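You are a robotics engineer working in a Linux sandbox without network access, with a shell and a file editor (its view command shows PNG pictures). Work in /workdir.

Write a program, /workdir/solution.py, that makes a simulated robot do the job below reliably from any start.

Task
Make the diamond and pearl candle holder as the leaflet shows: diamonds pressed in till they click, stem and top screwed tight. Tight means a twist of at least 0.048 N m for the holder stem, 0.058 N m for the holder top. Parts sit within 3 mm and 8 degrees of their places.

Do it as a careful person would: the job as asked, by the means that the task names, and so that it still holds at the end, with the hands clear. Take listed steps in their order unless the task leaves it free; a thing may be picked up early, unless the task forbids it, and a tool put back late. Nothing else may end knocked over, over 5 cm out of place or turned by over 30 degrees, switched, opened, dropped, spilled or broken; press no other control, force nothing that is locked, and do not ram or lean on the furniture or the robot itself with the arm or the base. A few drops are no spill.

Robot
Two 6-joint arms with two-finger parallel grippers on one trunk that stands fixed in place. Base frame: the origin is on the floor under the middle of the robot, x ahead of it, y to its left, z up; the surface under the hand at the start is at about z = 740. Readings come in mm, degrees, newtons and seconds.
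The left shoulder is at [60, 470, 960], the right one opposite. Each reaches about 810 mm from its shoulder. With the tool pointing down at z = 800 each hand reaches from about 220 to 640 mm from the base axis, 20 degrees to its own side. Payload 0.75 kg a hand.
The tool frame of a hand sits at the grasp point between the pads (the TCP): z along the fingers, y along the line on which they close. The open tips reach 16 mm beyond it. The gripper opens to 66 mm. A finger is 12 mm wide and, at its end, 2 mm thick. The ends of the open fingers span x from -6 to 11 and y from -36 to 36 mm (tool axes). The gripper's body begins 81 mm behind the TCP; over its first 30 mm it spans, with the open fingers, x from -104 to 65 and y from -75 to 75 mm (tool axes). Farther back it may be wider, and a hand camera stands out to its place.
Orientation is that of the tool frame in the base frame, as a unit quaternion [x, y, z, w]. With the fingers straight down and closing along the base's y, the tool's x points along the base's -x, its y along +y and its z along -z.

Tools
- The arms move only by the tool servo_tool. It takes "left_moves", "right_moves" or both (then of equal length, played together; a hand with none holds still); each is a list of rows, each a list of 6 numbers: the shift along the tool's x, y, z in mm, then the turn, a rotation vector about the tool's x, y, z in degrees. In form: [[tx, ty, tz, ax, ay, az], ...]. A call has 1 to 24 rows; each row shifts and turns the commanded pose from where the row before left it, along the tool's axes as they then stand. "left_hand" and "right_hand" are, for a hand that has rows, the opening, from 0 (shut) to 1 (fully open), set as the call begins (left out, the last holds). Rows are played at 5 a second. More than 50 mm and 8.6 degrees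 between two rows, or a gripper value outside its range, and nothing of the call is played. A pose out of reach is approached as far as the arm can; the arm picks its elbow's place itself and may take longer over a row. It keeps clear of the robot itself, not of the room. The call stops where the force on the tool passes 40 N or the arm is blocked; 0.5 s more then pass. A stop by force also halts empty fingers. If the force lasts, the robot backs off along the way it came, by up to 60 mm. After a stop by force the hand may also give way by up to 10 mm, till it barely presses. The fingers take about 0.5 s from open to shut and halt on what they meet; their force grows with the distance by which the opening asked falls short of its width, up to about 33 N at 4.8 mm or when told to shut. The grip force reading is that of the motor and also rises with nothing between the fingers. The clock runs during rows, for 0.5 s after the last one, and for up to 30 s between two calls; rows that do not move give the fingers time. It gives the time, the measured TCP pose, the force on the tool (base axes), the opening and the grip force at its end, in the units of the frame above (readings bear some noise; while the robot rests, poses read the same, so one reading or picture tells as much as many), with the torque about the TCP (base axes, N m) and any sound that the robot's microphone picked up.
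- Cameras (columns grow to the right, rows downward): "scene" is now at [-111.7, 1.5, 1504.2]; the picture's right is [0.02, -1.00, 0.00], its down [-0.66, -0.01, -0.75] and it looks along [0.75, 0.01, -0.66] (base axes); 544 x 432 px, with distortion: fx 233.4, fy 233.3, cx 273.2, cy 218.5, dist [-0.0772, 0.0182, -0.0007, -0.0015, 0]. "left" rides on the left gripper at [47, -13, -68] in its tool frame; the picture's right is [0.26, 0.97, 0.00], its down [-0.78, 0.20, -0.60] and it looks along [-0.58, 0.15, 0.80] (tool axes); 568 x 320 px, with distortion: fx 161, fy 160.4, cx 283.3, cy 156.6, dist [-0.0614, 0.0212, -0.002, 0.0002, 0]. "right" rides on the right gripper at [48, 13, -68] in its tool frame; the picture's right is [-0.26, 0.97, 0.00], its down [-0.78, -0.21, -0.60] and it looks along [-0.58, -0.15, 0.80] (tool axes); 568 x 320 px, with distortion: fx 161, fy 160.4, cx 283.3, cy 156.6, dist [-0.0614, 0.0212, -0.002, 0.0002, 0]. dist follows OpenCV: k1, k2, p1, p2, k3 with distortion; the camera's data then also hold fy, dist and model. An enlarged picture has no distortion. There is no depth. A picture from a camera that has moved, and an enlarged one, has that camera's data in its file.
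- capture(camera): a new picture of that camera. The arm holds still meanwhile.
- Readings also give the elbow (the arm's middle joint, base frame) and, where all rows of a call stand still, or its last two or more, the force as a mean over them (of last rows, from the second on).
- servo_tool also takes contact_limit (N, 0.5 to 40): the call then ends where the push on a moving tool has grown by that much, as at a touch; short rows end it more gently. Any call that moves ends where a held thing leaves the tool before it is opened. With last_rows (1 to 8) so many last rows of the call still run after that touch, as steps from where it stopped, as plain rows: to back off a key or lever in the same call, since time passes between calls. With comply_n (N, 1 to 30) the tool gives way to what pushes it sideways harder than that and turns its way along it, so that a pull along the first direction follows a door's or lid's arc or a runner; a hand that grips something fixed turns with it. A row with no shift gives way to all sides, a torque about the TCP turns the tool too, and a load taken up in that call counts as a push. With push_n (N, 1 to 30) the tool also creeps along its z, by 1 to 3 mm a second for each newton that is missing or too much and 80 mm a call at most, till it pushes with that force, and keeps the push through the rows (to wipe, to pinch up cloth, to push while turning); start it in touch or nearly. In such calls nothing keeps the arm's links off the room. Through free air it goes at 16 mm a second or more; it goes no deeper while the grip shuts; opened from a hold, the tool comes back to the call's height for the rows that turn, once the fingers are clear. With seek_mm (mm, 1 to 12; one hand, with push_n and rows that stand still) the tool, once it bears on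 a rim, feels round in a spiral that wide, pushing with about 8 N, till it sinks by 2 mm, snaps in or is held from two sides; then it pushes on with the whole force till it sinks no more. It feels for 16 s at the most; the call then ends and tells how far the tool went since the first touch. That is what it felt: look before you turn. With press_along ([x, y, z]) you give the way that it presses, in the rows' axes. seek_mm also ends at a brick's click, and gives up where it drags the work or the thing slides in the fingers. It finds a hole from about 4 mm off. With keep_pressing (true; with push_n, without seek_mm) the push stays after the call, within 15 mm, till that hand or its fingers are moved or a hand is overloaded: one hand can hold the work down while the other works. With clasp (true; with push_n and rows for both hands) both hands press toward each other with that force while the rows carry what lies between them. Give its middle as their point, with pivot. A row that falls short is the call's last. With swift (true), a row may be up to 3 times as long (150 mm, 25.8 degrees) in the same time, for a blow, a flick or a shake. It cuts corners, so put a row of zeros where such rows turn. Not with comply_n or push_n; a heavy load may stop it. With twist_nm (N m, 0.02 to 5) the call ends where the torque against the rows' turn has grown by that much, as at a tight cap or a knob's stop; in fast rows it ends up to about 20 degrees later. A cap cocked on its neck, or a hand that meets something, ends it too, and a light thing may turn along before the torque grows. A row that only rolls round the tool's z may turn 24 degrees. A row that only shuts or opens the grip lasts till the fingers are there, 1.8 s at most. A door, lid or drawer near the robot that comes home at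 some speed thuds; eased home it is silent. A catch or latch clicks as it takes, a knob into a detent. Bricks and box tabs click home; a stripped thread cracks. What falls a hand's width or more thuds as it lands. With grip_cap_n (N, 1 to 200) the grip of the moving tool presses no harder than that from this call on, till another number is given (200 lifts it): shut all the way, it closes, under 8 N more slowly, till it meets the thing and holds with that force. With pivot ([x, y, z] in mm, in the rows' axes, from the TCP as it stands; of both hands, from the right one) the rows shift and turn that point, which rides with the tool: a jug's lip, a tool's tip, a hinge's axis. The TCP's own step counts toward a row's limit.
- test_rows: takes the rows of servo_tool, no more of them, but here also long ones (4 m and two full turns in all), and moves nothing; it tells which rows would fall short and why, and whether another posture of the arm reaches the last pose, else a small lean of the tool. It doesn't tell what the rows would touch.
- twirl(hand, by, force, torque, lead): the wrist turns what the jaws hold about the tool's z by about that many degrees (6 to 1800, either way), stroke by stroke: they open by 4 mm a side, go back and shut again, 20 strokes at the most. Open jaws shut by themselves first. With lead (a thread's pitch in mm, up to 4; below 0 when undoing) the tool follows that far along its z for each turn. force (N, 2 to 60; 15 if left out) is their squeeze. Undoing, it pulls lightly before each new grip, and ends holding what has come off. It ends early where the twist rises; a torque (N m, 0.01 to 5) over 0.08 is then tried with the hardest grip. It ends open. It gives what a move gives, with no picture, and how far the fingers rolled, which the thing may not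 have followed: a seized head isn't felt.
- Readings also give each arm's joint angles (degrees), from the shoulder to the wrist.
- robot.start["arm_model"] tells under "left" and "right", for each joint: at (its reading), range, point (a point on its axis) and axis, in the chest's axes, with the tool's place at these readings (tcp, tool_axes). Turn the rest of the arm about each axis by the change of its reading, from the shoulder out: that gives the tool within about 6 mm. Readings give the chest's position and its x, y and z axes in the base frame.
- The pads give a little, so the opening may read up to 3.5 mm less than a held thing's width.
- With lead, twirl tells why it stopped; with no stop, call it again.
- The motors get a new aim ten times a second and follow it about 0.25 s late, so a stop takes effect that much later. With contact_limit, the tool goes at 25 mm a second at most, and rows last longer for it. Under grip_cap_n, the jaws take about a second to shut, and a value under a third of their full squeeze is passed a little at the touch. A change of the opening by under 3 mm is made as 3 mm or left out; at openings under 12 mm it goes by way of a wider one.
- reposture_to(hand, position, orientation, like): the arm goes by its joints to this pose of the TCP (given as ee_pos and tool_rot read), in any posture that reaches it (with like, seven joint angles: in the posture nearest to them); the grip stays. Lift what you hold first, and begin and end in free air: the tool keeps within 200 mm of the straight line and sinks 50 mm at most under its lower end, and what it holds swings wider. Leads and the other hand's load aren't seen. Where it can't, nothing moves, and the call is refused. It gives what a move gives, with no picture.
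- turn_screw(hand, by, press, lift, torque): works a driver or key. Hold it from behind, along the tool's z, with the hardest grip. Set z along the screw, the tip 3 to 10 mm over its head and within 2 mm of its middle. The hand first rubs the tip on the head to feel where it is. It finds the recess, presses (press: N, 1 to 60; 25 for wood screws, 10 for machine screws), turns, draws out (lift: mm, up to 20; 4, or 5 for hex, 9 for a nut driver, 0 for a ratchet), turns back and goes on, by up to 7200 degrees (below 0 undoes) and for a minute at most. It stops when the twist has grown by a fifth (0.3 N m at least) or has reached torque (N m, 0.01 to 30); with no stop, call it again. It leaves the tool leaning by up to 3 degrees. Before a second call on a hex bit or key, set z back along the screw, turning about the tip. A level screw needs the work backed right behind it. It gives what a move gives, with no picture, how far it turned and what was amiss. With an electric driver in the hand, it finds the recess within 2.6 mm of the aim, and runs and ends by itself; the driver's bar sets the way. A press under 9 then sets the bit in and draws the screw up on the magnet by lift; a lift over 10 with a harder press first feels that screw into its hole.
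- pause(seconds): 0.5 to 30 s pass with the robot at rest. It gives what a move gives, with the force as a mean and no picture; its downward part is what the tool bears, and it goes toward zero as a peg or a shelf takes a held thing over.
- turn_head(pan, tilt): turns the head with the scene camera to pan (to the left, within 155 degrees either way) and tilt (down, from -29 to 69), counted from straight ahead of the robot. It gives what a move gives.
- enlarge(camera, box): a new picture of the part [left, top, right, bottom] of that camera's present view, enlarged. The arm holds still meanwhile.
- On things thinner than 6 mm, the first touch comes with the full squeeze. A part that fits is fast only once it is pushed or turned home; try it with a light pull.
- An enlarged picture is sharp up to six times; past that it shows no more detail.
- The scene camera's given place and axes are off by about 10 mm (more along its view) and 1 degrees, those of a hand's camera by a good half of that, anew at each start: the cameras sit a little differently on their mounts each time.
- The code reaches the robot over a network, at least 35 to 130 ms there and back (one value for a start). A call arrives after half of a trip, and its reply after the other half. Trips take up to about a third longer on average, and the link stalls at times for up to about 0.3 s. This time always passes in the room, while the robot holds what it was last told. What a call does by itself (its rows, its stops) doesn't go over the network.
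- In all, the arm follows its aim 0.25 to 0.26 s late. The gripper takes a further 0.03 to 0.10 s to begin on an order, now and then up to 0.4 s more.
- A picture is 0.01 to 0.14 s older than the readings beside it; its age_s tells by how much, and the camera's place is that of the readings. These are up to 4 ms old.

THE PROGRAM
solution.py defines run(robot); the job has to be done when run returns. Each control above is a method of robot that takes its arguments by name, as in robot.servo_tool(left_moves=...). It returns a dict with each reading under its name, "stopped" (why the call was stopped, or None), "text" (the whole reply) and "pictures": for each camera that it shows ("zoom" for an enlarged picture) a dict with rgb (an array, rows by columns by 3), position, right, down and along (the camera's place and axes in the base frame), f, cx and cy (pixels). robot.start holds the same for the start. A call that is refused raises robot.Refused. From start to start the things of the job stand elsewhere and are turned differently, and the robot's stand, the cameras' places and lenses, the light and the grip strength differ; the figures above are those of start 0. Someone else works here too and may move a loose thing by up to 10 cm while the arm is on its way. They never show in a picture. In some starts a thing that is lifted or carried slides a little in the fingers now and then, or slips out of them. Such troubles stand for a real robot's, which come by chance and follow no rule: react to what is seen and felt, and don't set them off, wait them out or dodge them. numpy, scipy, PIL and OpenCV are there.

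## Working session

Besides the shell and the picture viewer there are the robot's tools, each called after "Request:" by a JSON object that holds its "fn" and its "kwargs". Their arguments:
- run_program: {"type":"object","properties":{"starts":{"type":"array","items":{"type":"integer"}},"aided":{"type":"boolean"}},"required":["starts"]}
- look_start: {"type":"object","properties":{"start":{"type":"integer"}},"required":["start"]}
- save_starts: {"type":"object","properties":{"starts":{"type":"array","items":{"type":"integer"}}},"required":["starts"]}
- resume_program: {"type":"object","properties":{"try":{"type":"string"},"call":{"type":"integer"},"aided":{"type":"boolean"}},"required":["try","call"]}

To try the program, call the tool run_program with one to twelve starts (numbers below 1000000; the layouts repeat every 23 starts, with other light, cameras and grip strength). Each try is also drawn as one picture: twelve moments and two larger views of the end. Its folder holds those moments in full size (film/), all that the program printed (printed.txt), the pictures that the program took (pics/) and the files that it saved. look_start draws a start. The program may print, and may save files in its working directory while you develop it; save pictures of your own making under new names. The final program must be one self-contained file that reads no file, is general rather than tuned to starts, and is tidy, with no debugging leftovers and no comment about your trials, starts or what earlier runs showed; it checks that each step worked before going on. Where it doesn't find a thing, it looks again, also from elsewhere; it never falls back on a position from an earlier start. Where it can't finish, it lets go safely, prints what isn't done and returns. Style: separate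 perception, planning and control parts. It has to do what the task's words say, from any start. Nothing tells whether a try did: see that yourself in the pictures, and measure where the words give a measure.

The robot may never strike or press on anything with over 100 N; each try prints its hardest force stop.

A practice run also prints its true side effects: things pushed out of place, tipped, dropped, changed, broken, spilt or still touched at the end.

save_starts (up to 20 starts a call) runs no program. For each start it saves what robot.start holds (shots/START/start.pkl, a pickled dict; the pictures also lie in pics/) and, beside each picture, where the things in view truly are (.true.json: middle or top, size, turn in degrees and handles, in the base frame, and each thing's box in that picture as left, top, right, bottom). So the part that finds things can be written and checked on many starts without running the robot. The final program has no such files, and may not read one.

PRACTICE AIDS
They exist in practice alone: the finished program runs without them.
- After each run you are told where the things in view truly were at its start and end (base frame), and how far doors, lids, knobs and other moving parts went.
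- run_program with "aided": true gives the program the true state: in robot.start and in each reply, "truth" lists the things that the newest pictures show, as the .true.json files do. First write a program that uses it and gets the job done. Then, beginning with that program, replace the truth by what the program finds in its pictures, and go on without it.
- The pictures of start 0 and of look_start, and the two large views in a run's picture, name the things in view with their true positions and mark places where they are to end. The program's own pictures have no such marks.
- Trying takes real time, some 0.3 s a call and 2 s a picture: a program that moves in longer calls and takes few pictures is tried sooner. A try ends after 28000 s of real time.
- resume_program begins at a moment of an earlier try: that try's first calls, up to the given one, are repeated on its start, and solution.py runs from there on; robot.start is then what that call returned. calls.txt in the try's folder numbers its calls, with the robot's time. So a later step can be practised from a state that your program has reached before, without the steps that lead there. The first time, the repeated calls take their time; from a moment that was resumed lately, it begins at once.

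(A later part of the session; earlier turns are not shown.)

```bash
cd /workdir; ls; wc -l src/* dev/*; cat src/00_head.py src/10_geometry.py
```

```text
__pycache__
dev
pics
runs
shots
solution.py
src
start0
   12 src/00_head.py
  171 src/10_geometry.py
   23 src/15_hand.py
  274 src/20_vision.py
  110 src/50_arm.py
   16 dev/cam.py
    9 dev/devlib.py
   28 dev/e1.py
   27 dev/e2.py
   22 dev/e3.py
   36 dev/e4.py
   20 dev/e5.py
   28 dev/fit2.py
   54 dev/fitcal.py
   30 dev/kin.py
    2 dev/mk.sh
   13 dev/tile.py
    3 dev/xb.sh
   48 dev/xlib.py
  926 total
"""Assembles the diamond and pearl candle holder."""

import math
from dataclasses import dataclass, field
from functools import cached_property

import cv2
import numpy as np
from scipy.spatial.transform import Rotation

TABLE = 740.0
CHEST = 960.0
# ======================================================================================
# Geometry
# ======================================================================================

X, Y, Z = np.eye(3)


def unit(v):
    v = np.asarray(v, float)
    return v / np.maximum(np.linalg.norm(v, axis=-1, keepdims=True), 1e-12)


def rotation(vector):
    """Rotation matrix of a rotation vector in degrees."""
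    return cv2.Rodrigues(np.radians(np.asarray(vector, float)))[0]


def rotation_vector(matrix):
    """Rotation vector in degrees of a rotation matrix."""
    return Rotation.from_matrix(matrix).as_rotvec(degrees=True)


def angle_between(a, b):
    return math.degrees(math.acos(np.clip(unit(a) @ unit(b), -1, 1)))


def wrap(angle, period=360.0):
    return (angle + period / 2) % period - period / 2


def heading(azimuth, tilt=90.0):
    """Unit vector that leans from the vertical by `tilt` toward `azimuth`."""
    a, t = math.radians(azimuth), math.radians(tilt)
    return np.array([math.cos(a) * math.sin(t), math.sin(a) * math.sin(t), math.cos(t)])


def azimuth_of(v):
    return math.degrees(math.atan2(v[1], v[0]))


def pose(orientation=None, position=(0, 0, 0)):
    T = np.eye(4)
    if orientation is not None:
        T[:3, :3] = orientation
    T[:3, 3] = position
    return T


def inverse(T):
    return pose(T[:3, :3].T, -T[:3, :3].T @ T[:3, 3])


def transform(T, points):
    return np.asarray(points, float) @ T[:3, :3].T + T[:3, 3]


def shifted(T, shift):
    return pose(T[:3, :3], T[:3, 3] + shift)


def turn_onto(a, b):
    """The shortest rotation that takes direction a to direction b."""
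    axis = np.cross(a, b)
    if np.linalg.norm(axis) < 1e-9:
        axis = np.cross(a, X if abs(a[0]) < 0.9 else Y)
    return rotation(unit(axis) * angle_between(a, b))


def axis_pose(position, axis=Z):
    """Pose of a body of revolution."""
    return pose(turn_onto(Z, axis), position)


def flat_pose(x, y, yaw):
    """Pose of a thing whose origin lies on the table."""
    return pose(rotation([0, 0, yaw]), (x, y, TABLE))


def blend(A, B, share):
    turn = rotation_vector(A[:3, :3].T @ B[:3, :3])
    return pose(A[:3, :3] @ rotation(turn * share), A[:3, 3] + (B[:3, 3] - A[:3, 3]) * share)


def circle(radius, height=0.0, count=32, centre=(0.0, 0.0)):
    a = np.arange(count) * 2 * np.pi / count
    return np.c_[centre[0] + radius * np.cos(a), centre[1] + radius * np.sin(a), np.full(count, height)]


def lathe(profile, count=32, centre=(0.0, 0.0)):
    """Corner points of a convex body of revolution given as (radius, height) pairs."""
    return np.vstack([circle(r, h, count, centre) for r, h in profile])


def box(xs, ys, zs):
    return np.array([[x, y, z] for x in xs for y in ys for z in zs], float)


class Kinematics:
    """A six-joint arm with a spherical wrist; joint angles in degrees."""

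    JOINTS = [0, 1, 3, 4, 5, 6]

    def __init__(self, model, chest):
        point = np.array(model["point"])[self.JOINTS] + chest
        axis = np.array(model["axis"])[self.JOINTS]
        at = np.array(model["at"])[self.JOINTS]
        self.limits = np.array(model["range"])[self.JOINTS]
        self.shoulder = point[1]
        upper, fore = point[2] - point[1], point[4] - point[2]
        hand = np.array(model["tcp"]) + chest - point[4]
        self.upper, self.fore, self.hand = (float(np.linalg.norm(v)) for v in (upper, fore, hand))
        self.bend = at[2] - angle_between(upper, fore)
        self.signs = np.sign([axis[0] @ Z, 1, 1, axis[3] @ fore, 1, axis[5] @ hand])

    def chain(self, q):
        """Elbow, wrist and tool pose."""
        a = q * self.signs
        waist = rotation([0, 0, a[0]])
        elbow = self.shoulder + self.upper * heading(a[0], a[1] + self.bend)
        wrist = elbow + self.fore * heading(a[0], a[1] + a[2])
        R = waist @ rotation([0, a[1] + a[2], 0]) @ rotation([0, 0, a[3]])
        R = R @ rotation([0, a[4], 0]) @ rotation([0, 0, a[5]])
        return elbow, wrist, pose(R, wrist + self.hand * R[:, 2])

    def forward(self, q):
        return self.chain(q)[2]

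    def stretch(self, T):
        """Distance from the shoulder to the wrist."""
        return float(np.linalg.norm(T[:3, 3] - self.hand * T[:3, 2] - self.shoulder))

    def solve(self, T, near=None):
        """Joint angles for a tool pose, or None. Of the two wrist postures the one closer to `near`."""
        w = T[:3, 3] - self.hand * T[:3, 2] - self.shoulder
        d = float(np.linalg.norm(w))
        if not 150 < d < self.upper + self.fore - 0.5:
            return None
        at_shoulder = math.degrees(math.acos((d * d + self.upper**2 - self.fore**2) / (2 * d * self.upper)))
        at_wrist = math.degrees(math.acos((d * d + self.fore**2 - self.upper**2) / (2 * d * self.fore)))
        waist, slope = azimuth_of(w), math.degrees(math.acos(w[2] / d))
        lift, fore = slope - at_shoulder - self.bend, slope + at_wrist
        M = (rotation([0, 0, waist]) @ rotation([0, fore, 0])).T @ T[:3, :3]
        pitch = math.degrees(math.acos(np.clip(M[2, 2], -1, 1)))
        roll, spin = azimuth_of(M[:2, 2]), azimuth_of((-M[2, 0], M[2, 1]))
        options = [
            np.array([waist, lift, fore - lift, wrap(roll + flip), sign * pitch, wrap(spin + flip)]) * self.signs
            for sign, flip in ((1, 0), (-1, 180))
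        ]
        return min(options, key=lambda q: abs(q[3] - (0 if near is None else near[3])))

    def margin(self, q):
        """Degrees left to the nearest joint limit."""
        return float(np.minimum(q - self.limits[:, 0], self.limits[:, 1] - q).min())

    def loads(self, q):
        """Rough gravity torques on the joints, N m."""
        elbow, wrist, T = self.chain(q)
        out = heading(q[0] * self.signs[0])
        hand = 0.55 * wrist + 0.45 * T[:3, 3]
        masses = [(0.8, (self.shoulder + elbow) / 2), (0.9, (elbow + wrist) / 2), (0.9, hand)]
        moment = np.cross(hand - wrist, -Z) * 0.9
        fore = unit(wrist - elbow)
        pitch_axis = rotation(fore * q[3] * self.signs[3]) @ np.cross(Z, out)
        return 0.0098 * np.array([
            0,
            sum(m * (c - self.shoulder) @ out for m, c in masses),
            sum(m * (c - elbow) @ out for m, c in masses[1:]),
            moment @ fore * self.signs[3],
            moment @ pitch_axis,
            0,
        ])
```

```bash
cd /workdir; cat src/15_hand.py src/20_vision.py src/50_arm.py; cat dev/devlib.py dev/xb.sh
```

```text
# ======================================================================================
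# The hand's own shape, in its tool frame
# ======================================================================================

OPENING = 66.0
TIP = 16.0
# Cross sections of a finger: z, its span in x and its thickness.
FINGER = np.array([
    (-81.0, -24.0, 24.0, 20.0),
    (-58.0, -30.0, 30.0, 21.0),
    (-45.0, -28.0, 28.0, 19.0),
    (-10.0, -14.0, 14.0, 8.0),
    (TIP, -5.0, 5.0, 1.5),
])


def finger_distance(points, gap):
    """Approximate signed distance of points from the nearer finger."""
    x, y, z = points[..., 0], np.abs(points[..., 1]) - gap / 2, points[..., 2]
    low, high, thick = (np.interp(z, FINGER[:, 0], FINGER[:, k]) for k in (1, 2, 3))
    excess = np.stack([0.94 * np.maximum(low - x, x - high), np.maximum(-y, 0.96 * (y - thick)),
                       np.maximum(z - TIP, FINGER[0, 0] - z)])
    return np.linalg.norm(np.maximum(excess, 0), axis=0) + np.minimum(excess.max(0), 0)
# ======================================================================================
# Perception: pictures and the fitting of shapes to their edges
# ======================================================================================


class View:
    """One picture with its lens and the pose `T` of its camera (x right, y down, z ahead)."""

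    def __init__(self, picture, camera, tool=None, joints=None, gap=None):
        self.camera, self.tool, self.joints, self.gap = camera, tool, joints, gap
        self.rgb = np.asarray(picture["rgb"])
        self.height, self.width = self.rgb.shape[:2]
        self.focal = np.array([picture["f"], picture.get("fy", picture["f"])], float)
        self.centre = np.array([picture["cx"], picture["cy"]], float)
        self.distortion = np.array(picture.get("dist", np.zeros(5)), float)
        axes = np.array([picture["right"], picture["down"], picture["along"]], float).T
        self.stated = pose(Rotation.from_matrix(axes).as_matrix(), picture["position"])
        self.T = self.stated
        self.hand = None

    @cached_property
    def gray(self):
        return cv2.cvtColor(self.rgb, cv2.COLOR_RGB2GRAY).astype(np.float32)

    @cached_property
    def gradient(self):
        smooth = cv2.GaussianBlur(self.gray, (0, 0), 0.9)
        return np.dstack([cv2.Sobel(smooth, cv2.CV_32F, *d, scale=1 / 8) for d in ((1, 0), (0, 1))])

    @cached_property
    def grain(self):
        """Size of the gradients that noise alone makes."""
        return max(float(np.percentile(np.linalg.norm(self.gradient, axis=2), 35)), 0.25)

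    @property
    def eye(self):
        return self.T[:3, 3]

    def project(self, points, T=None):
        T = self.T if T is None else T
        v = (np.asarray(points, float) - T[:3, 3]) @ T[:3, :3]
        depth = np.maximum(v[..., 2], 1.0)
        x, y = np.clip(v[..., 0] / depth, -3, 3), np.clip(v[..., 1] / depth, -3, 3)
        k1, k2, p1, p2, _ = self.distortion
        r = x * x + y * y
        k = 1 + k1 * r + k2 * r * r
        u = x * k + 2 * p1 * x * y + p2 * (r + 2 * x * x)
        w = y * k + p1 * (r + 2 * y * y) + 2 * p2 * x * y
        return np.stack([u, w], -1) * self.focal + self.centre

    def ray(self, pixel):
        """Direction in the base frame of a pixel of an enlarged picture."""
        flat = (np.asarray(pixel, float) - self.centre) / self.focal
        return unit(np.concatenate([flat, np.ones_like(flat[..., :1])], -1) @ self.T[:3, :3].T)

    def on_plane(self, pixel, height):
        ray = self.ray(pixel)
        return self.eye + ray * ((height - self.eye[2]) / ray[..., 2])[..., None]

    def scale(self, point):
        """Pixels per millimetre at a point."""
        return self.focal[0] / max((point - self.eye) @ self.T[:3, 2], 1.0)

    def contains(self, pixels, border=3):
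        u, v = pixels[..., 0], pixels[..., 1]
        return (u >= border) & (v >= border) & (u < self.width - border) & (v < self.height - border)

    def covered(self, points, margin=1.0, behind=True):
        """Which points the camera's own hand hides; with `behind`, also those that have it as backdrop."""
        if self.hand is None:
            return np.zeros(len(points), bool)
        eye, ends = transform(inverse(self.hand), self.eye), transform(inverse(self.hand), points)
        length = np.linalg.norm(ends - eye, axis=1)
        reach = np.full(len(ends), 125.0) if behind else np.minimum(length - 2 * margin - 1, 125.0)
        along = 25 + (reach[:, None] - 25) * np.linspace(0, 1, 40)
        samples = eye + unit(ends - eye)[:, None] * along[..., None]
        return finger_distance(samples, self.gap).min(1) < margin


def sample(image, pixels):
    """Image values at an array of fractional pixel positions."""
    flat = pixels.reshape(-1, pixels.shape[-2], 2).astype(np.float32)
    parts = [cv2.remap(image, flat[i:i + 30000], None, cv2.INTER_LINEAR) for i in range(0, len(flat), 30000)]
    return np.concatenate(parts).reshape(pixels.shape[:-1] + image.shape[2:])


@dataclass
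class Rim:
    """A circular edge about a body's z axis, seen from above (`face` 1), below (-1) or both (0)."""

    radius: float
    height: float
    face: int = 0
    centre: tuple = (0.0, 0.0)
    contrast: int = 0


@dataclass
class Shape:
    """What a thing looks like: the outline of some convex solids and some rims inside it."""

    solids: list
    rims: list = field(default_factory=list)
    contrast: int = 0  # 1 where the outside is known to be the brighter side, -1 the darker
    spacing: float = 1.2

    def contour(self, view, T):
        """Edge points in the body's frame, their pixels, outward normals in the picture and contrasts."""
        eye = transform(inverse(T), view.eye)
        ahead = unit(-eye)
        plane = turn_onto(Z, ahead)[:, :2]

        def flatten(points):
            d = points - eye
            return 1000 * (d @ plane) / np.maximum(d @ ahead, 1.0)[:, None]

        hulls = []
        for corners in self.solids:
            flat = flatten(corners)
            order = cv2.convexHull(flat.astype(np.float32), returnPoints=False)[:, 0]
            hulls.append((corners[order], flat[order]))
        points, tangents, contrast = [], [], []
        for i, (corners, _) in enumerate(hulls):
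            sides = np.roll(corners, -1, 0) - corners
            ends = np.cumsum(np.linalg.norm(sides, axis=1))
            at = np.arange(self.spacing / 2, ends[-1], self.spacing)
            k = np.searchsorted(ends, at)
            P = corners[k] + sides[k] - unit(sides[k]) * (ends[k] - at)[:, None]
            keep = np.ones(len(P), bool)
            for j, (_, flat) in enumerate(hulls):
                if j != i:
                    keep &= ~inside_convex(flat, flatten(P))
            points.append(P[keep])
            tangents.append(unit(sides[k])[keep])
            contrast.append(np.full(keep.sum(), self.contrast))
        for rim in self.rims:
            above = 1 if eye[2] > rim.height else -1
            if rim.face * above >= 0:
                P = circle(rim.radius, rim.height, int(2 * np.pi * rim.radius / self.spacing), rim.centre)
                points.append(P)
                tangents.append(-above * unit(np.cross(Z, P - [*rim.centre, rim.height])))
                contrast.append(np.full(len(P), rim.contrast))
        points, tangents, contrast = np.vstack(points), np.vstack(tangents), np.concatenate(contrast)
        pixels = view.project(transform(T, points))
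        along = unit(view.project(transform(T, points + 0.1 * tangents)) - pixels)
        return Contour(points, pixels, np.c_[along[:, 1], -along[:, 0]], contrast)


def inside_convex(polygon, points):
    sides = np.roll(polygon, -1, 0) - polygon
    d = points[:, None] - polygon
    return (sides[:, 0] * d[..., 1] - sides[:, 1] * d[..., 0] > 0).all(1)


@dataclass
class Contour:
    points: np.ndarray
    pixels: np.ndarray
    normals: np.ndarray
    contrast: np.ndarray

    def __len__(self):
        return len(self.points)

    def where(self, keep):
        return Contour(self.points[keep], self.pixels[keep], self.normals[keep], self.contrast[keep])


def visible_contour(view, shape, T, hidden=None):
    contour = shape.contour(view, T)
    points = transform(T, contour.points)
    keep = view.contains(contour.pixels) & ~(hidden or View.covered)(view, points)
    return contour.where(keep)


def edge_strength(view, pixels, normals, contrast):
    """How clearly the picture changes across the given normals, in units of its grain."""
    g = sample(view.gradient, pixels)
    across = g[..., 0] * normals[..., 0] + g[..., 1] * normals[..., 1]
    along = g[..., 0] * normals[..., 1] - g[..., 1] * normals[..., 0]
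    across = np.where(contrast == 0, np.abs(across), across * contrast)
    return np.maximum(across - 1.2 * np.abs(along), 0) / view.grain


def saturate(strength, half=4.0):
    return strength**2 / (strength**2 + half**2)


def nearest_edges(view, contour, reach):
    """For each contour point the distance in pixels to the likeliest edge, and a weight for it."""
    step = max(0.5, reach / 24)
    offsets = np.arange(-reach - step, reach + 1.5 * step, step)
    pixels = contour.pixels[:, None] + offsets[:, None] * contour.normals[:, None]
    s = edge_strength(view, pixels, contour.normals[:, None], contour.contrast[:, None])
    s *= view.contains(pixels, 2)
    low, mid, high = s[:, :-2], s[:, 1:-1], s[:, 2:]
    merit = np.log1p(mid / 2) * ((mid >= low) & (mid > high)) * np.exp(-0.7 * (offsets[1:-1] / reach) ** 2)
    k, i = merit.argmax(1), np.arange(len(s))
    a, b, c = low[i, k], mid[i, k], high[i, k]
    distance = offsets[k + 1] + step * np.clip(0.5 * (a - c) / np.minimum(a - 2 * b + c, -1e-6), -1, 1)
    return distance, saturate(b) * (merit[i, k] > 0)


def nudged(T, step):
    """A pose turned about its origin (degrees, base axes) and shifted."""
    return pose(rotation(step[:3]) @ T[:3, :3], T[:3, 3] + step[3:])


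def difference(T, origin):
    """The step that `nudged` needs to take `origin` to `T`."""
    return np.r_[rotation_vector(T[:3, :3] @ origin[:3, :3].T), T[:3, 3] - origin[:3, 3]]


@dataclass
class Fit:
    T: np.ndarray
    support: float  # share of the visible contour that lies on an edge
    information: np.ndarray
    count: int


def fit_shape(views, shape, T, spread, reaches=(3, 2, 1.2, 0.8), hidden=None, prior=None):
    """Moves a shape onto the edges in some views.

    `spread` tells how far it may stray from `prior` (or `T`): three angles and three distances, base axes.
    `reaches` are the search distances, in mm, of the successive rounds.
    """
    prior = T if prior is None else prior
    stiffness = np.diag(1 / np.asarray(spread, float) ** 2)
    information, support, count = np.zeros((6, 6)), 0.0, 0
    for reach in reaches:
        rows, gaps, weights, tolerances = [], [], [], []
        for view in views:
            contour = visible_contour(view, shape, T, hidden)
            if len(contour) < 6:
                continue
            scale = view.scale(T[:3, 3])
            distance, weight = nearest_edges(view, contour, max(reach * scale, 2.0))
            points = transform(T, contour.points)
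            slope = np.stack([((view.project(points + 0.05 * e) - contour.pixels) * contour.normals).sum(1) / 0.05
                              for e in (X, Y, Z)], 1)
            tolerance = max(reach * scale / 3, 0.6)
            rows.append(np.c_[np.radians(np.cross(points - T[:3, 3], slope)), slope])
            gaps.append(distance)
            weights.append(weight / max(0.25 * scale, 0.5) ** 2)
            tolerances.append(np.full(len(contour), tolerance))
            support_here = weight * (np.abs(distance) < 1.5 * tolerance)
            support, count = (0.0, 0) if len(rows) == 1 else (support, count)
            support, count = support + support_here.sum(), count + len(contour)
        if not rows:
            return Fit(T, 0.0, np.zeros((6, 6)), 0)
        J, gap, weight, tolerance = np.vstack(rows), *map(np.concatenate, (gaps, weights, tolerances))
        offset, step = difference(T, prior), np.zeros(6)
        for widen in (3, 2, 1.4, 1, 1):
            w = weight / (1 + ((gap - J @ step) / (widen * tolerance)) ** 2) ** 2
            information = (J.T * w) @ J
            step = np.linalg.solve(information + stiffness, (J.T * w) @ gap - stiffness @ offset)
        T = nudged(T, step)
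    return Fit(T, support / count, information, count)


def best_shift(view, contour, reach, count=10):
    """The shift of a contour within `reach` pixels that best meets the edges, and its score."""
    step = max(reach / count, 1.0)
    axis = np.arange(-reach, reach + step / 2, step)
    shifts = np.stack(np.meshgrid(axis, axis), -1).reshape(-1, 2)
    scores = np.zeros(len(shifts))
    line = np.arange(-1.5 * reach - step, 1.5 * reach + step + 1, 0.5)
    pixels = contour.pixels[:, None] + line[:, None] * contour.normals[:, None]
    s = edge_strength(view, pixels, contour.normals[:, None], contour.contrast[:, None])
    s = cv2.dilate(np.log1p(s / 2).astype(np.float32), np.ones((1, 2 * int(step) + 1), np.uint8))
    index = np.rint((contour.normals @ shifts.T - line[0]) / 0.5).astype(int)
    scores = np.take_along_axis(s, index, 1).mean(0)
    return shifts[scores.argmax()], float(scores.max())
# ======================================================================================
# Control: the arms
# ======================================================================================


class Arm:
    """One arm, commanded in true poses: it makes up for its joints' offsets, sag and friction."""

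    # How far a joint trails its command, in degrees: per N m of load, and in its direction of travel.
    SAG = np.array([0.0, 0.15, 0.09, 0.0, 0.0, 0.0])
    DRAG = np.array([0.15, 0.8, 0.35, 0.15, 0.15, 0.15])

    def __init__(self, robot, side):
        self.robot, self.side = robot, side
        self.sign = 1 if side == "left" else -1
        self.kinematics = Kinematics(robot.start["arm_model"][side], np.array([0, 0, CHEST]))
        self.offsets = np.zeros(6)
        self.trim = np.zeros((2, 6))
        self.take(robot.start)
        self.command = self.read_pose

    def take(self, reply):
        """Takes over the readings of a reply."""
        name = self.side + "_"
        self.reply = reply
        self.read_pose = pose(Rotation.from_quat(reply[name + "tool_rot"]).as_matrix(), reply[name + "ee_pos"])
        self.read_joints = np.array(reply[name + "joint angles"])[Kinematics.JOINTS]
        self.gap = reply[name + "finger_gap"]
        self.force = np.array(reply.get(name + "mean force", reply[name + "force"]))
        return reply

    def corrected(self, read_pose, read_joints, offsets):
        k = self.kinematics
        return k.forward(read_joints + offsets) @ inverse(k.forward(read_joints)) @ read_pose

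    @property
    def pose(self):
        return self.corrected(self.read_pose, self.read_joints, self.offsets)

    @property
    def joints(self):
        rough = self.read_joints + self.offsets
        fine = self.kinematics.solve(self.pose, rough)
        return fine if fine is not None and np.abs(fine - rough).max() < 0.5 else rough

    def lead(self, q, way):
        """What to add to the joints' command so that they come to rest at q when travelling that way."""
        trim = (self.trim[0] * (1 - way) + self.trim[1] * (1 + way)) / 2
        return way * self.DRAG - self.SAG * self.kinematics.loads(q) + trim

    def rows_to(self, target):
        """Rows that take the commanded pose to `target`, rounded as the robot rounds them."""
        step = inverse(self.command) @ target
        count = math.ceil(max(np.linalg.norm(step[:3, 3]) / 48, np.linalg.norm(rotation_vector(step[:3, :3])) / 8.2, 1))
        rows = []
        for left in range(count, 0, -1):
            step = inverse(self.command) @ blend(self.command, target, 1 / left)
            row = np.round(np.r_[step[:3, 3], rotation_vector(step[:3, :3])], 1)
            self.command = self.command @ pose(rotation(row[3:]), row[:3])
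            rows.append(row.tolist())
        return rows

    def play(self, rows, gap=None, **options):
        """Plays rows, in as many calls as it takes, until one is stopped."""
        if gap is not None:
            options[self.side + "_hand"] = float(np.clip(gap / OPENING, 0, 1))
        for i in range(0, len(rows), 24):
            reply = self.take(self.robot.servo_tool(**{self.side + "_moves": rows[i:i + 24]}, **options))
            if reply["stopped"]:
                self.guess_command()
                break
        return reply

    def guess_command(self):
        """Where the robot has changed the commanded pose by itself."""
        self.command = self.read_pose

    def follow(self, path, gap=None, rest=0, **options):
        """Goes through joint angles, one row each, and learns how far the joints trailed."""
        rows, before, way = [], self.joints, np.zeros(6)
        overall = np.clip((path[-1] - before) / 0.08, -1, 1)
        for q in path:
            way = np.where(np.abs(q - before) > 0.08, np.sign(q - before), np.where(way != 0, way, overall))
            rows += self.rows_to(self.kinematics.forward(q - self.offsets + self.lead(q, way)))
            before = q
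        reply = self.play(rows + [[0.0] * 6] * rest, gap, **options)
        self.last = (path[-1], way, self.joints - path[-1], self.trim.copy(), self.kinematics.loads(path[-1]))
        if not reply["stopped"]:
            error = np.clip(path[-1] - self.joints, -0.6, 0.6)
            for k, share in enumerate(((1 - way) / 2, (1 + way) / 2)):
                self.trim[k] += 0.7 * error * np.maximum(share, 0.3)
        return reply

    def line(self, target, step):
        """Joint angles along the straight way to a pose, `step` mm apart."""
        start, q, path = self.pose, self.joints, []
        turn = np.linalg.norm(rotation_vector(start[:3, :3].T @ target[:3, :3]))
        count = math.ceil(max(np.linalg.norm(target[:3, 3] - start[:3, 3]) / step, turn / min(step, 6), 1))
        for k in range(1, count + 1):
            q = self.kinematics.solve(blend(start, target, k / count), q)
            path.append(q)
        return path

    def synchronise(self):
        """Makes the commanded pose known again; only in free air."""
        q = self.joints
        self.command = self.kinematics.forward(q - self.offsets + self.lead(q, np.zeros(6)))
        self.take(self.robot.reposture_to(
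            hand=self.side, position=self.command[:3, 3].tolist(),
            orientation=Rotation.from_matrix(self.command[:3, :3]).as_quat().tolist()))
import pickle
np.set_printoptions(precision=2,suppress=True,linewidth=200)
DOWN=np.diag([-1.,1,-1])
def ori(yaw=0,pitch=0,roll=0): return rotation([0,0,yaw])@DOWN@rotation([0,pitch,0])@rotation([roll,0,0])
_out=None
def P(*a):
    global _out
    if _out is None: _out=open('o.txt','w')
    print(*a,file=_out,flush=True)
#!/bin/bash
# build an experiment on top of src (without the task's run)
cd /workdir; cat $(ls src/*.py | grep -v 90_) dev/devlib.py "$1" > solution.py; python3 -m py_compile solution.py
```

View /workdir/start0/pics/000_scene.png

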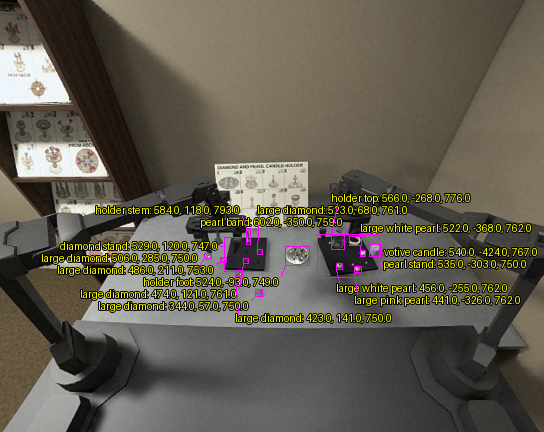

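```bash
cd /workdir; head -60 /tmp/all.txt; ls runs runs/004_start0/pics | head -100; cat dev/e5.py; cat shots/0/pics/000_scene.true.json | head -60
```

```text
== start 0 [319.9, 149.8, 1018.6] [375.5, -181.5, 1010.8] [0.9, 41.4] [0.1, 0.1, 960.0] [-1.1170e+02  1.5000e+00  1.5042e+03] 233.4 161.0 161.0 (320, 568, 3)
   holder foot        [524, -93, 749] [100, 100, 18] 24 0 [740, 758]
   large white pearl  [456, -255, 762] [22, 23, 21] -80 0 [752, 773]
   large pink pearl   [441, -326, 762] [22, 23, 21] 176 0 [752, 773]
   large white pearl  [522, -368, 762] [22, 23, 21] -18 0 [752, 773]
   pearl band         [602, -350, 759] [57, 57, 14] -80 0 [752, 765]
   votive candle      [540, -424, 767] [36, 36, 55] 127 0 [740, 795]
   large diamond      [506, 285, 750] [21, 22, 27] -106 90 [740, 761]
   large diamond      [474, 121, 761] [21, 22, 27] -91 0 [748, 775]
   large diamond      [344, 57, 750] [21, 22, 27] -37 90 [740, 761]
   large diamond      [486, 211, 753] [21, 22, 27] 117 114 [734, 772]
   large diamond      [423, 141, 750] [21, 22, 27] -111 90 [740, 761]
   large diamond      [523, 68, 761] [21, 22, 27] -91 0 [748, 775]
   holder stem        [584, 118, 793] [18, 18, 89] -91 0 [748, 837]
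   holder top         [566, -268, 776] [52, 52, 48] -34 0 [752, 800]
   pearl stand        [535, -303, 750] [200, 200, 20] -80 0 [740, 760]
   diamond stand      [529, 120, 747] [160, 170, 15] -91 0 [740, 755]
== start 1 [333.1, 118.3, 1048.5] [329.0, -126.7, 1047.8] [-19.7, 43.9] [-0.2, -0.1, 960.0] [-119.3  -31.3 1500.2] 255.2 161.0 161.0 (320, 568, 3)
   holder foot        [555, -149, 749] [100, 100, 18] 65 0 [740, 758]
   large white pearl  [465, -290, 762] [22, 23, 21] -90 0 [752, 773]
   large pink pearl   [465, -350, 762] [22, 23, 21] -90 0 [752, 773]
   large white pearl  [557, -350, 762] [22, 23, 21] 107 0 [752, 773]
   pearl band         [582, -436, 759] [57, 57, 14] 28 0 [752, 765]
   votive candle      [462, -491, 767] [36, 36, 55] 34 0 [740, 795]
   large diamond      [508, 174, 750] [21, 22, 27] 160 90 [740, 761]
   large diamond      [409, -15, 750] [21, 22, 27] 147 90 [736, 765]
   large diamond      [465, 18, 761] [21, 22, 27] -90 0 [748, 775]
   large diamond      [556, 243, 750] [21, 22, 27] 74 90 [740, 761]
   large diamond      [515, 70, 761] [21, 22, 27] -90 0 [748, 775]
   large diamond      [531, -36, 749] [21, 22, 27] -131 63 [729, 768]
   holder stem        [575, 70, 793] [18, 18, 89] -90 0 [748, 837]
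   holder top         [541, -286, 776] [52, 52, 48] 99 0 [752, 800]
   diamond stand      [520, 70, 747] [160, 170, 15] -90 0 [740, 755]
   pearl stand        [535, -350, 750] [200, 200, 20] -90 0 [740, 760]
== start 2 [342.8, 238.5, 1063.7] [338.6, -95.3, 971.4] [0.1, 55.7] [-0.0, 0.1, 960.2] [-1.2710e+02  2.0000e-01  1.4822e+03] 291.3 161.0 161.0 (320, 568, 3)
   holder foot        [556, -10, 749] [100, 100, 18] 133 0 [740, 758]
   large white pearl  [495, -126, 751] [22, 23, 21] 15 67 [732, 770]
   large pink pearl   [600, -304, 762] [22, 23, 21] 150 0 [752, 773]
   large white pearl  [443, -329, 762] [22, 23, 21] -2 0 [752, 773]
   pearl band         [531, -312, 759] [57, 57, 14] 88 0 [752, 765]
   votive candle      [510, -379, 767] [36, 36, 55] -112 0 [740, 795]
   large diamond      [518, 331, 750] [21, 22, 27] 153 90 [740, 761]
   large diamond      [465, 170, 761] [21, 22, 27] -90 0 [748, 775]
   large diamond      [465, 118, 761] [21, 22, 27] -90 0 [748, 775]
   large diamond      [533, 278, 750] [21, 22, 27] -50 90 [740, 761]
   large diamond      [382, 137, 750] [21, 22, 27] 90 90 [740, 761]
   large diamond      [515, 118, 761] [21, 22, 27] -90 0 [748, 775]
   holder stem        [575, 170, 793] [18, 18, 89] -90 0 [748, 837]
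   holder top         [593, -195, 776] [52, 52, 48] -90 0 [752, 800]
   pearl stand        [535, -250, 750] [200, 200, 20] -90 0 [740, 760]
   diamond stand      [520, 170, 747] [160, 170, 15] -90 0 [740, 755]
== start 3 [373.3, 240.0, 1044.2] [333.5, -113.9, 984.9] [-4.3, 47.2] [-0.0, -0.0, 959.9] [-117.5   -6.8 1494.9] 253.2 161.0 161.0 (320, 568, 3)
   holder foot        [469, -4, 749] [100, 100, 18] -172 0 [740, 758]
   large white pearl  [493, -123, 762] [22, 23, 21] -108 0 [752, 773]
   large pink pearl   [587, -206, 762] [22, 23, 21] -138 0 [752, 773]
   large white pearl  [483, -356, 750] [22, 23, 21] 44 0 [740, 761]
   pearl band         [584, -313, 755] [57, 57, 14] 134 17 [737, 773]
   votive candle      [506, -267, 779] [36, 36, 55] 104 0 [752, 807]
   large diamond      [599, 356, 749] [21, 22, 27] -87 63 [733, 764]
   large diamond      [465, 220, 761] [21, 22, 27] -90 0 [748, 775]
runs:
002_start0
003_start0
004_start0
005_start2
005_start7
006_start2
007_start2
008_start2

runs/004_start0/pics:
000_left.json
000_left.png
000_right.json
000_right.png
000_scene.json
000_scene.png
004_scene.json
004_scene.png
005_zoom.json
005_zoom.png
007_scene.json
007_scene.png
008_zoom.json
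008_zoom.png
010_left.json
010_left.png
011_zoom.json
011_zoom.png
013_left.json
013_left.png
014_zoom.json
014_zoom.png
017_left.json
017_left.png
018_zoom.json
018_zoom.png
021_left.json
021_left.png
022_zoom.json
022_zoom.png
028_right.json
028_right.png
029_zoom.json
029_zoom.png
032_right.json
032_right.png
033_zoom.json
033_zoom.png
035_right.json
035_right.png
036_zoom.json
036_zoom.png
039_right.json
039_right.png
040_zoom.json
040_zoom.png
def run(robot):
    rng=np.random.default_rng(0); D=[]
    arms=[Arm(robot,h) for h in('left','right')]
    for a in arms: a.synchronise()
    arms[1].follow(arms[1].line(pose(ori(),[300,-450,980]),30))
    for a in arms:
        for i in range(14):
            while 1:
                T=pose(ori(rng.uniform(-90,90),rng.uniform(-40,5),rng.uniform(-10,10)),[rng.uniform(300,600),a.sign*rng.uniform(0,400),rng.uniform(870,890)])
                q=a.kinematics.solve(T)
                if q is not None and q[4]>25 and a.kinematics.stretch(shifted(T,[0,0,30]))<590 and abs(q[5])<150: break
            q0=a.joints; q1=a.kinematics.solve(shifted(T,[0,0,30])); n=int(abs(q1-q0).max()/4)+2
            a.follow([q0+(q1-q0)*k/n for k in range(1,n+1)],rest=1); D.append((0,)+a.last)
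            e=[a.pose[:3,3]-T[:3,3]-[0,0,30]]
            for k,h in enumerate((12,4,0,0,0)):
                a.follow(a.line(shifted(T,[0,0,h]),3),rest=1); e.append(a.pose[:3,3]-T[:3,3]-[0,0,h]); D.append((k+1,)+a.last)
            P(a.side,*[v.round(1) for v in e],rotation_vector(a.pose[:3,:3]@T[:3,:3].T))
            a.follow(a.line(shifted(T,[0,0,30]),10),rest=1); D.append((6,)+a.last)
        a.follow(a.line(pose(ori(),[300,450*a.sign,980]),30))
    pickle.dump(D,open('d.pkl','wb'))
{"time_s": 0.0, "things": [{"name": "holder foot", "centre": [524.0, -93.0, 749.0], "size": [100.0, 100.0, 18.0], "yaw": 24.0, "tilt": 0, "foot_top_z": [740.0, 758.0], "box": [285, 246, 309, 265]}, {"name": "large white pearl", "centre": [456.0, -255.0, 762.0], "size": [22.0, 23.0, 21.0], "yaw": -80.0, "tilt": 0, "foot_top_z": [752.0, 773.0], "box": [336, 263, 342, 269]}, {"name": "large pink pearl", "centre": [441.0, -326.0, 762.0], "size": [22.0, 23.0, 21.0], "yaw": 176.0, "tilt": 0, "foot_top_z": [752.0, 773.0], "box": [354, 266, 361, 272]}, {"name": "large white pearl", "centre": [522.0, -368.0, 762.0], "size": [22.0, 23.0, 21.0], "yaw": -18.0, "tilt": 0, "foot_top_z": [752.0, 773.0], "box": [360, 250, 365, 256]}, {"name": "pearl band", "centre": [602.0, -350.0, 759.0], "size": [57.0, 57.0, 14.0], "yaw": -80.0, "tilt": 0, "foot_top_z": [752.0, 765.0], "box": [349, 236, 361, 245]}, {"name": "votive candle", "centre": [540.0, -424.0, 767.0], "size": [36.0, 36.0, 55.0], "yaw": 127.0, "tilt": 0, "foot_top_z": [740.0, 795.0], "box": [369, 244, 380, 256]}, {"name": "large diamond", "centre": [506.0, 285.0, 750.0], "size": [21.0, 22.0, 27.0], "yaw": -106.0, "tilt": 90, "foot_top_z": [740.0, 761.0], "box": [204, 253, 211, 258]}, {"name": "large diamond", "centre": [474.0, 121.0, 761.0], "size":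 [21.0, 22.0, 27.0], "yaw": -91.0, "tilt": 0, "foot_top_z": [748.0, 775.0], "box": [243, 258, 248, 263]}, {"name": "large diamond", "centre": [344.0, 57.0, 750.0], "size": [21.0, 22.0, 27.0], "yaw": -37.0, "tilt": 90, "foot_top_z": [740.0, 761.0], "box": [255, 289, 262, 296]}, {"name": "large diamond", "centre": [486.0, 211.0, 753.0], "size": [21.0, 22.0, 27.0], "yaw": 117.0, "tilt": 114, "foot_top_z": [734.0, 772.0], "box": [220, 257, 226, 262]}, {"name": "large diamond", "centre": [423.0, 141.0, 750.0], "size": [21.0, 22.0, 27.0], "yaw": -111.0, "tilt": 90, "foot_top_z": [740.0, 761.0], "box": [235, 270, 242, 276]}, {"name": "large diamond", "centre": [523.0, 68.0, 761.0], "size": [21.0, 22.0, 27.0], "yaw": -91.0, "tilt": 0, "foot_top_z": [748.0, 775.0], "box": [257, 249, 262, 254]}, {"name": "holder stem", "centre": [584.0, 118.0, 793.0], "size": [18.0, 18.0, 89.0], "yaw": -91.0, "tilt": 0, "foot_top_z": [748.0, 837.0], "box": [246, 228, 250, 244]}, {"name": "holder top", "centre": [566.0, -268.0, 776.0], "size": [52.0, 52.0, 48.0], "yaw": -34.0, "tilt": 0, "foot_top_z": [752.0, 800.0], "box": [331, 235, 344, 249]}, {"name": "pearl stand", "centre": [535.0, -303.0, 750.0], "size": [200.0, 200.0, 20.0], "yaw": -80.0, "tilt": 0, "foot_top_z": [740.0, 760.0], "box": [317, 234, 379, 277]}, {"name": "diamond stand", "centre": [529.0, 120.0, 747.0], "size": [160.0, 170.0, 15.0], "yaw": -91.0, "tilt": 0, "foot_top_z": [740.0, 755.0], "box": [224, 237, 267, 271]}]}
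```

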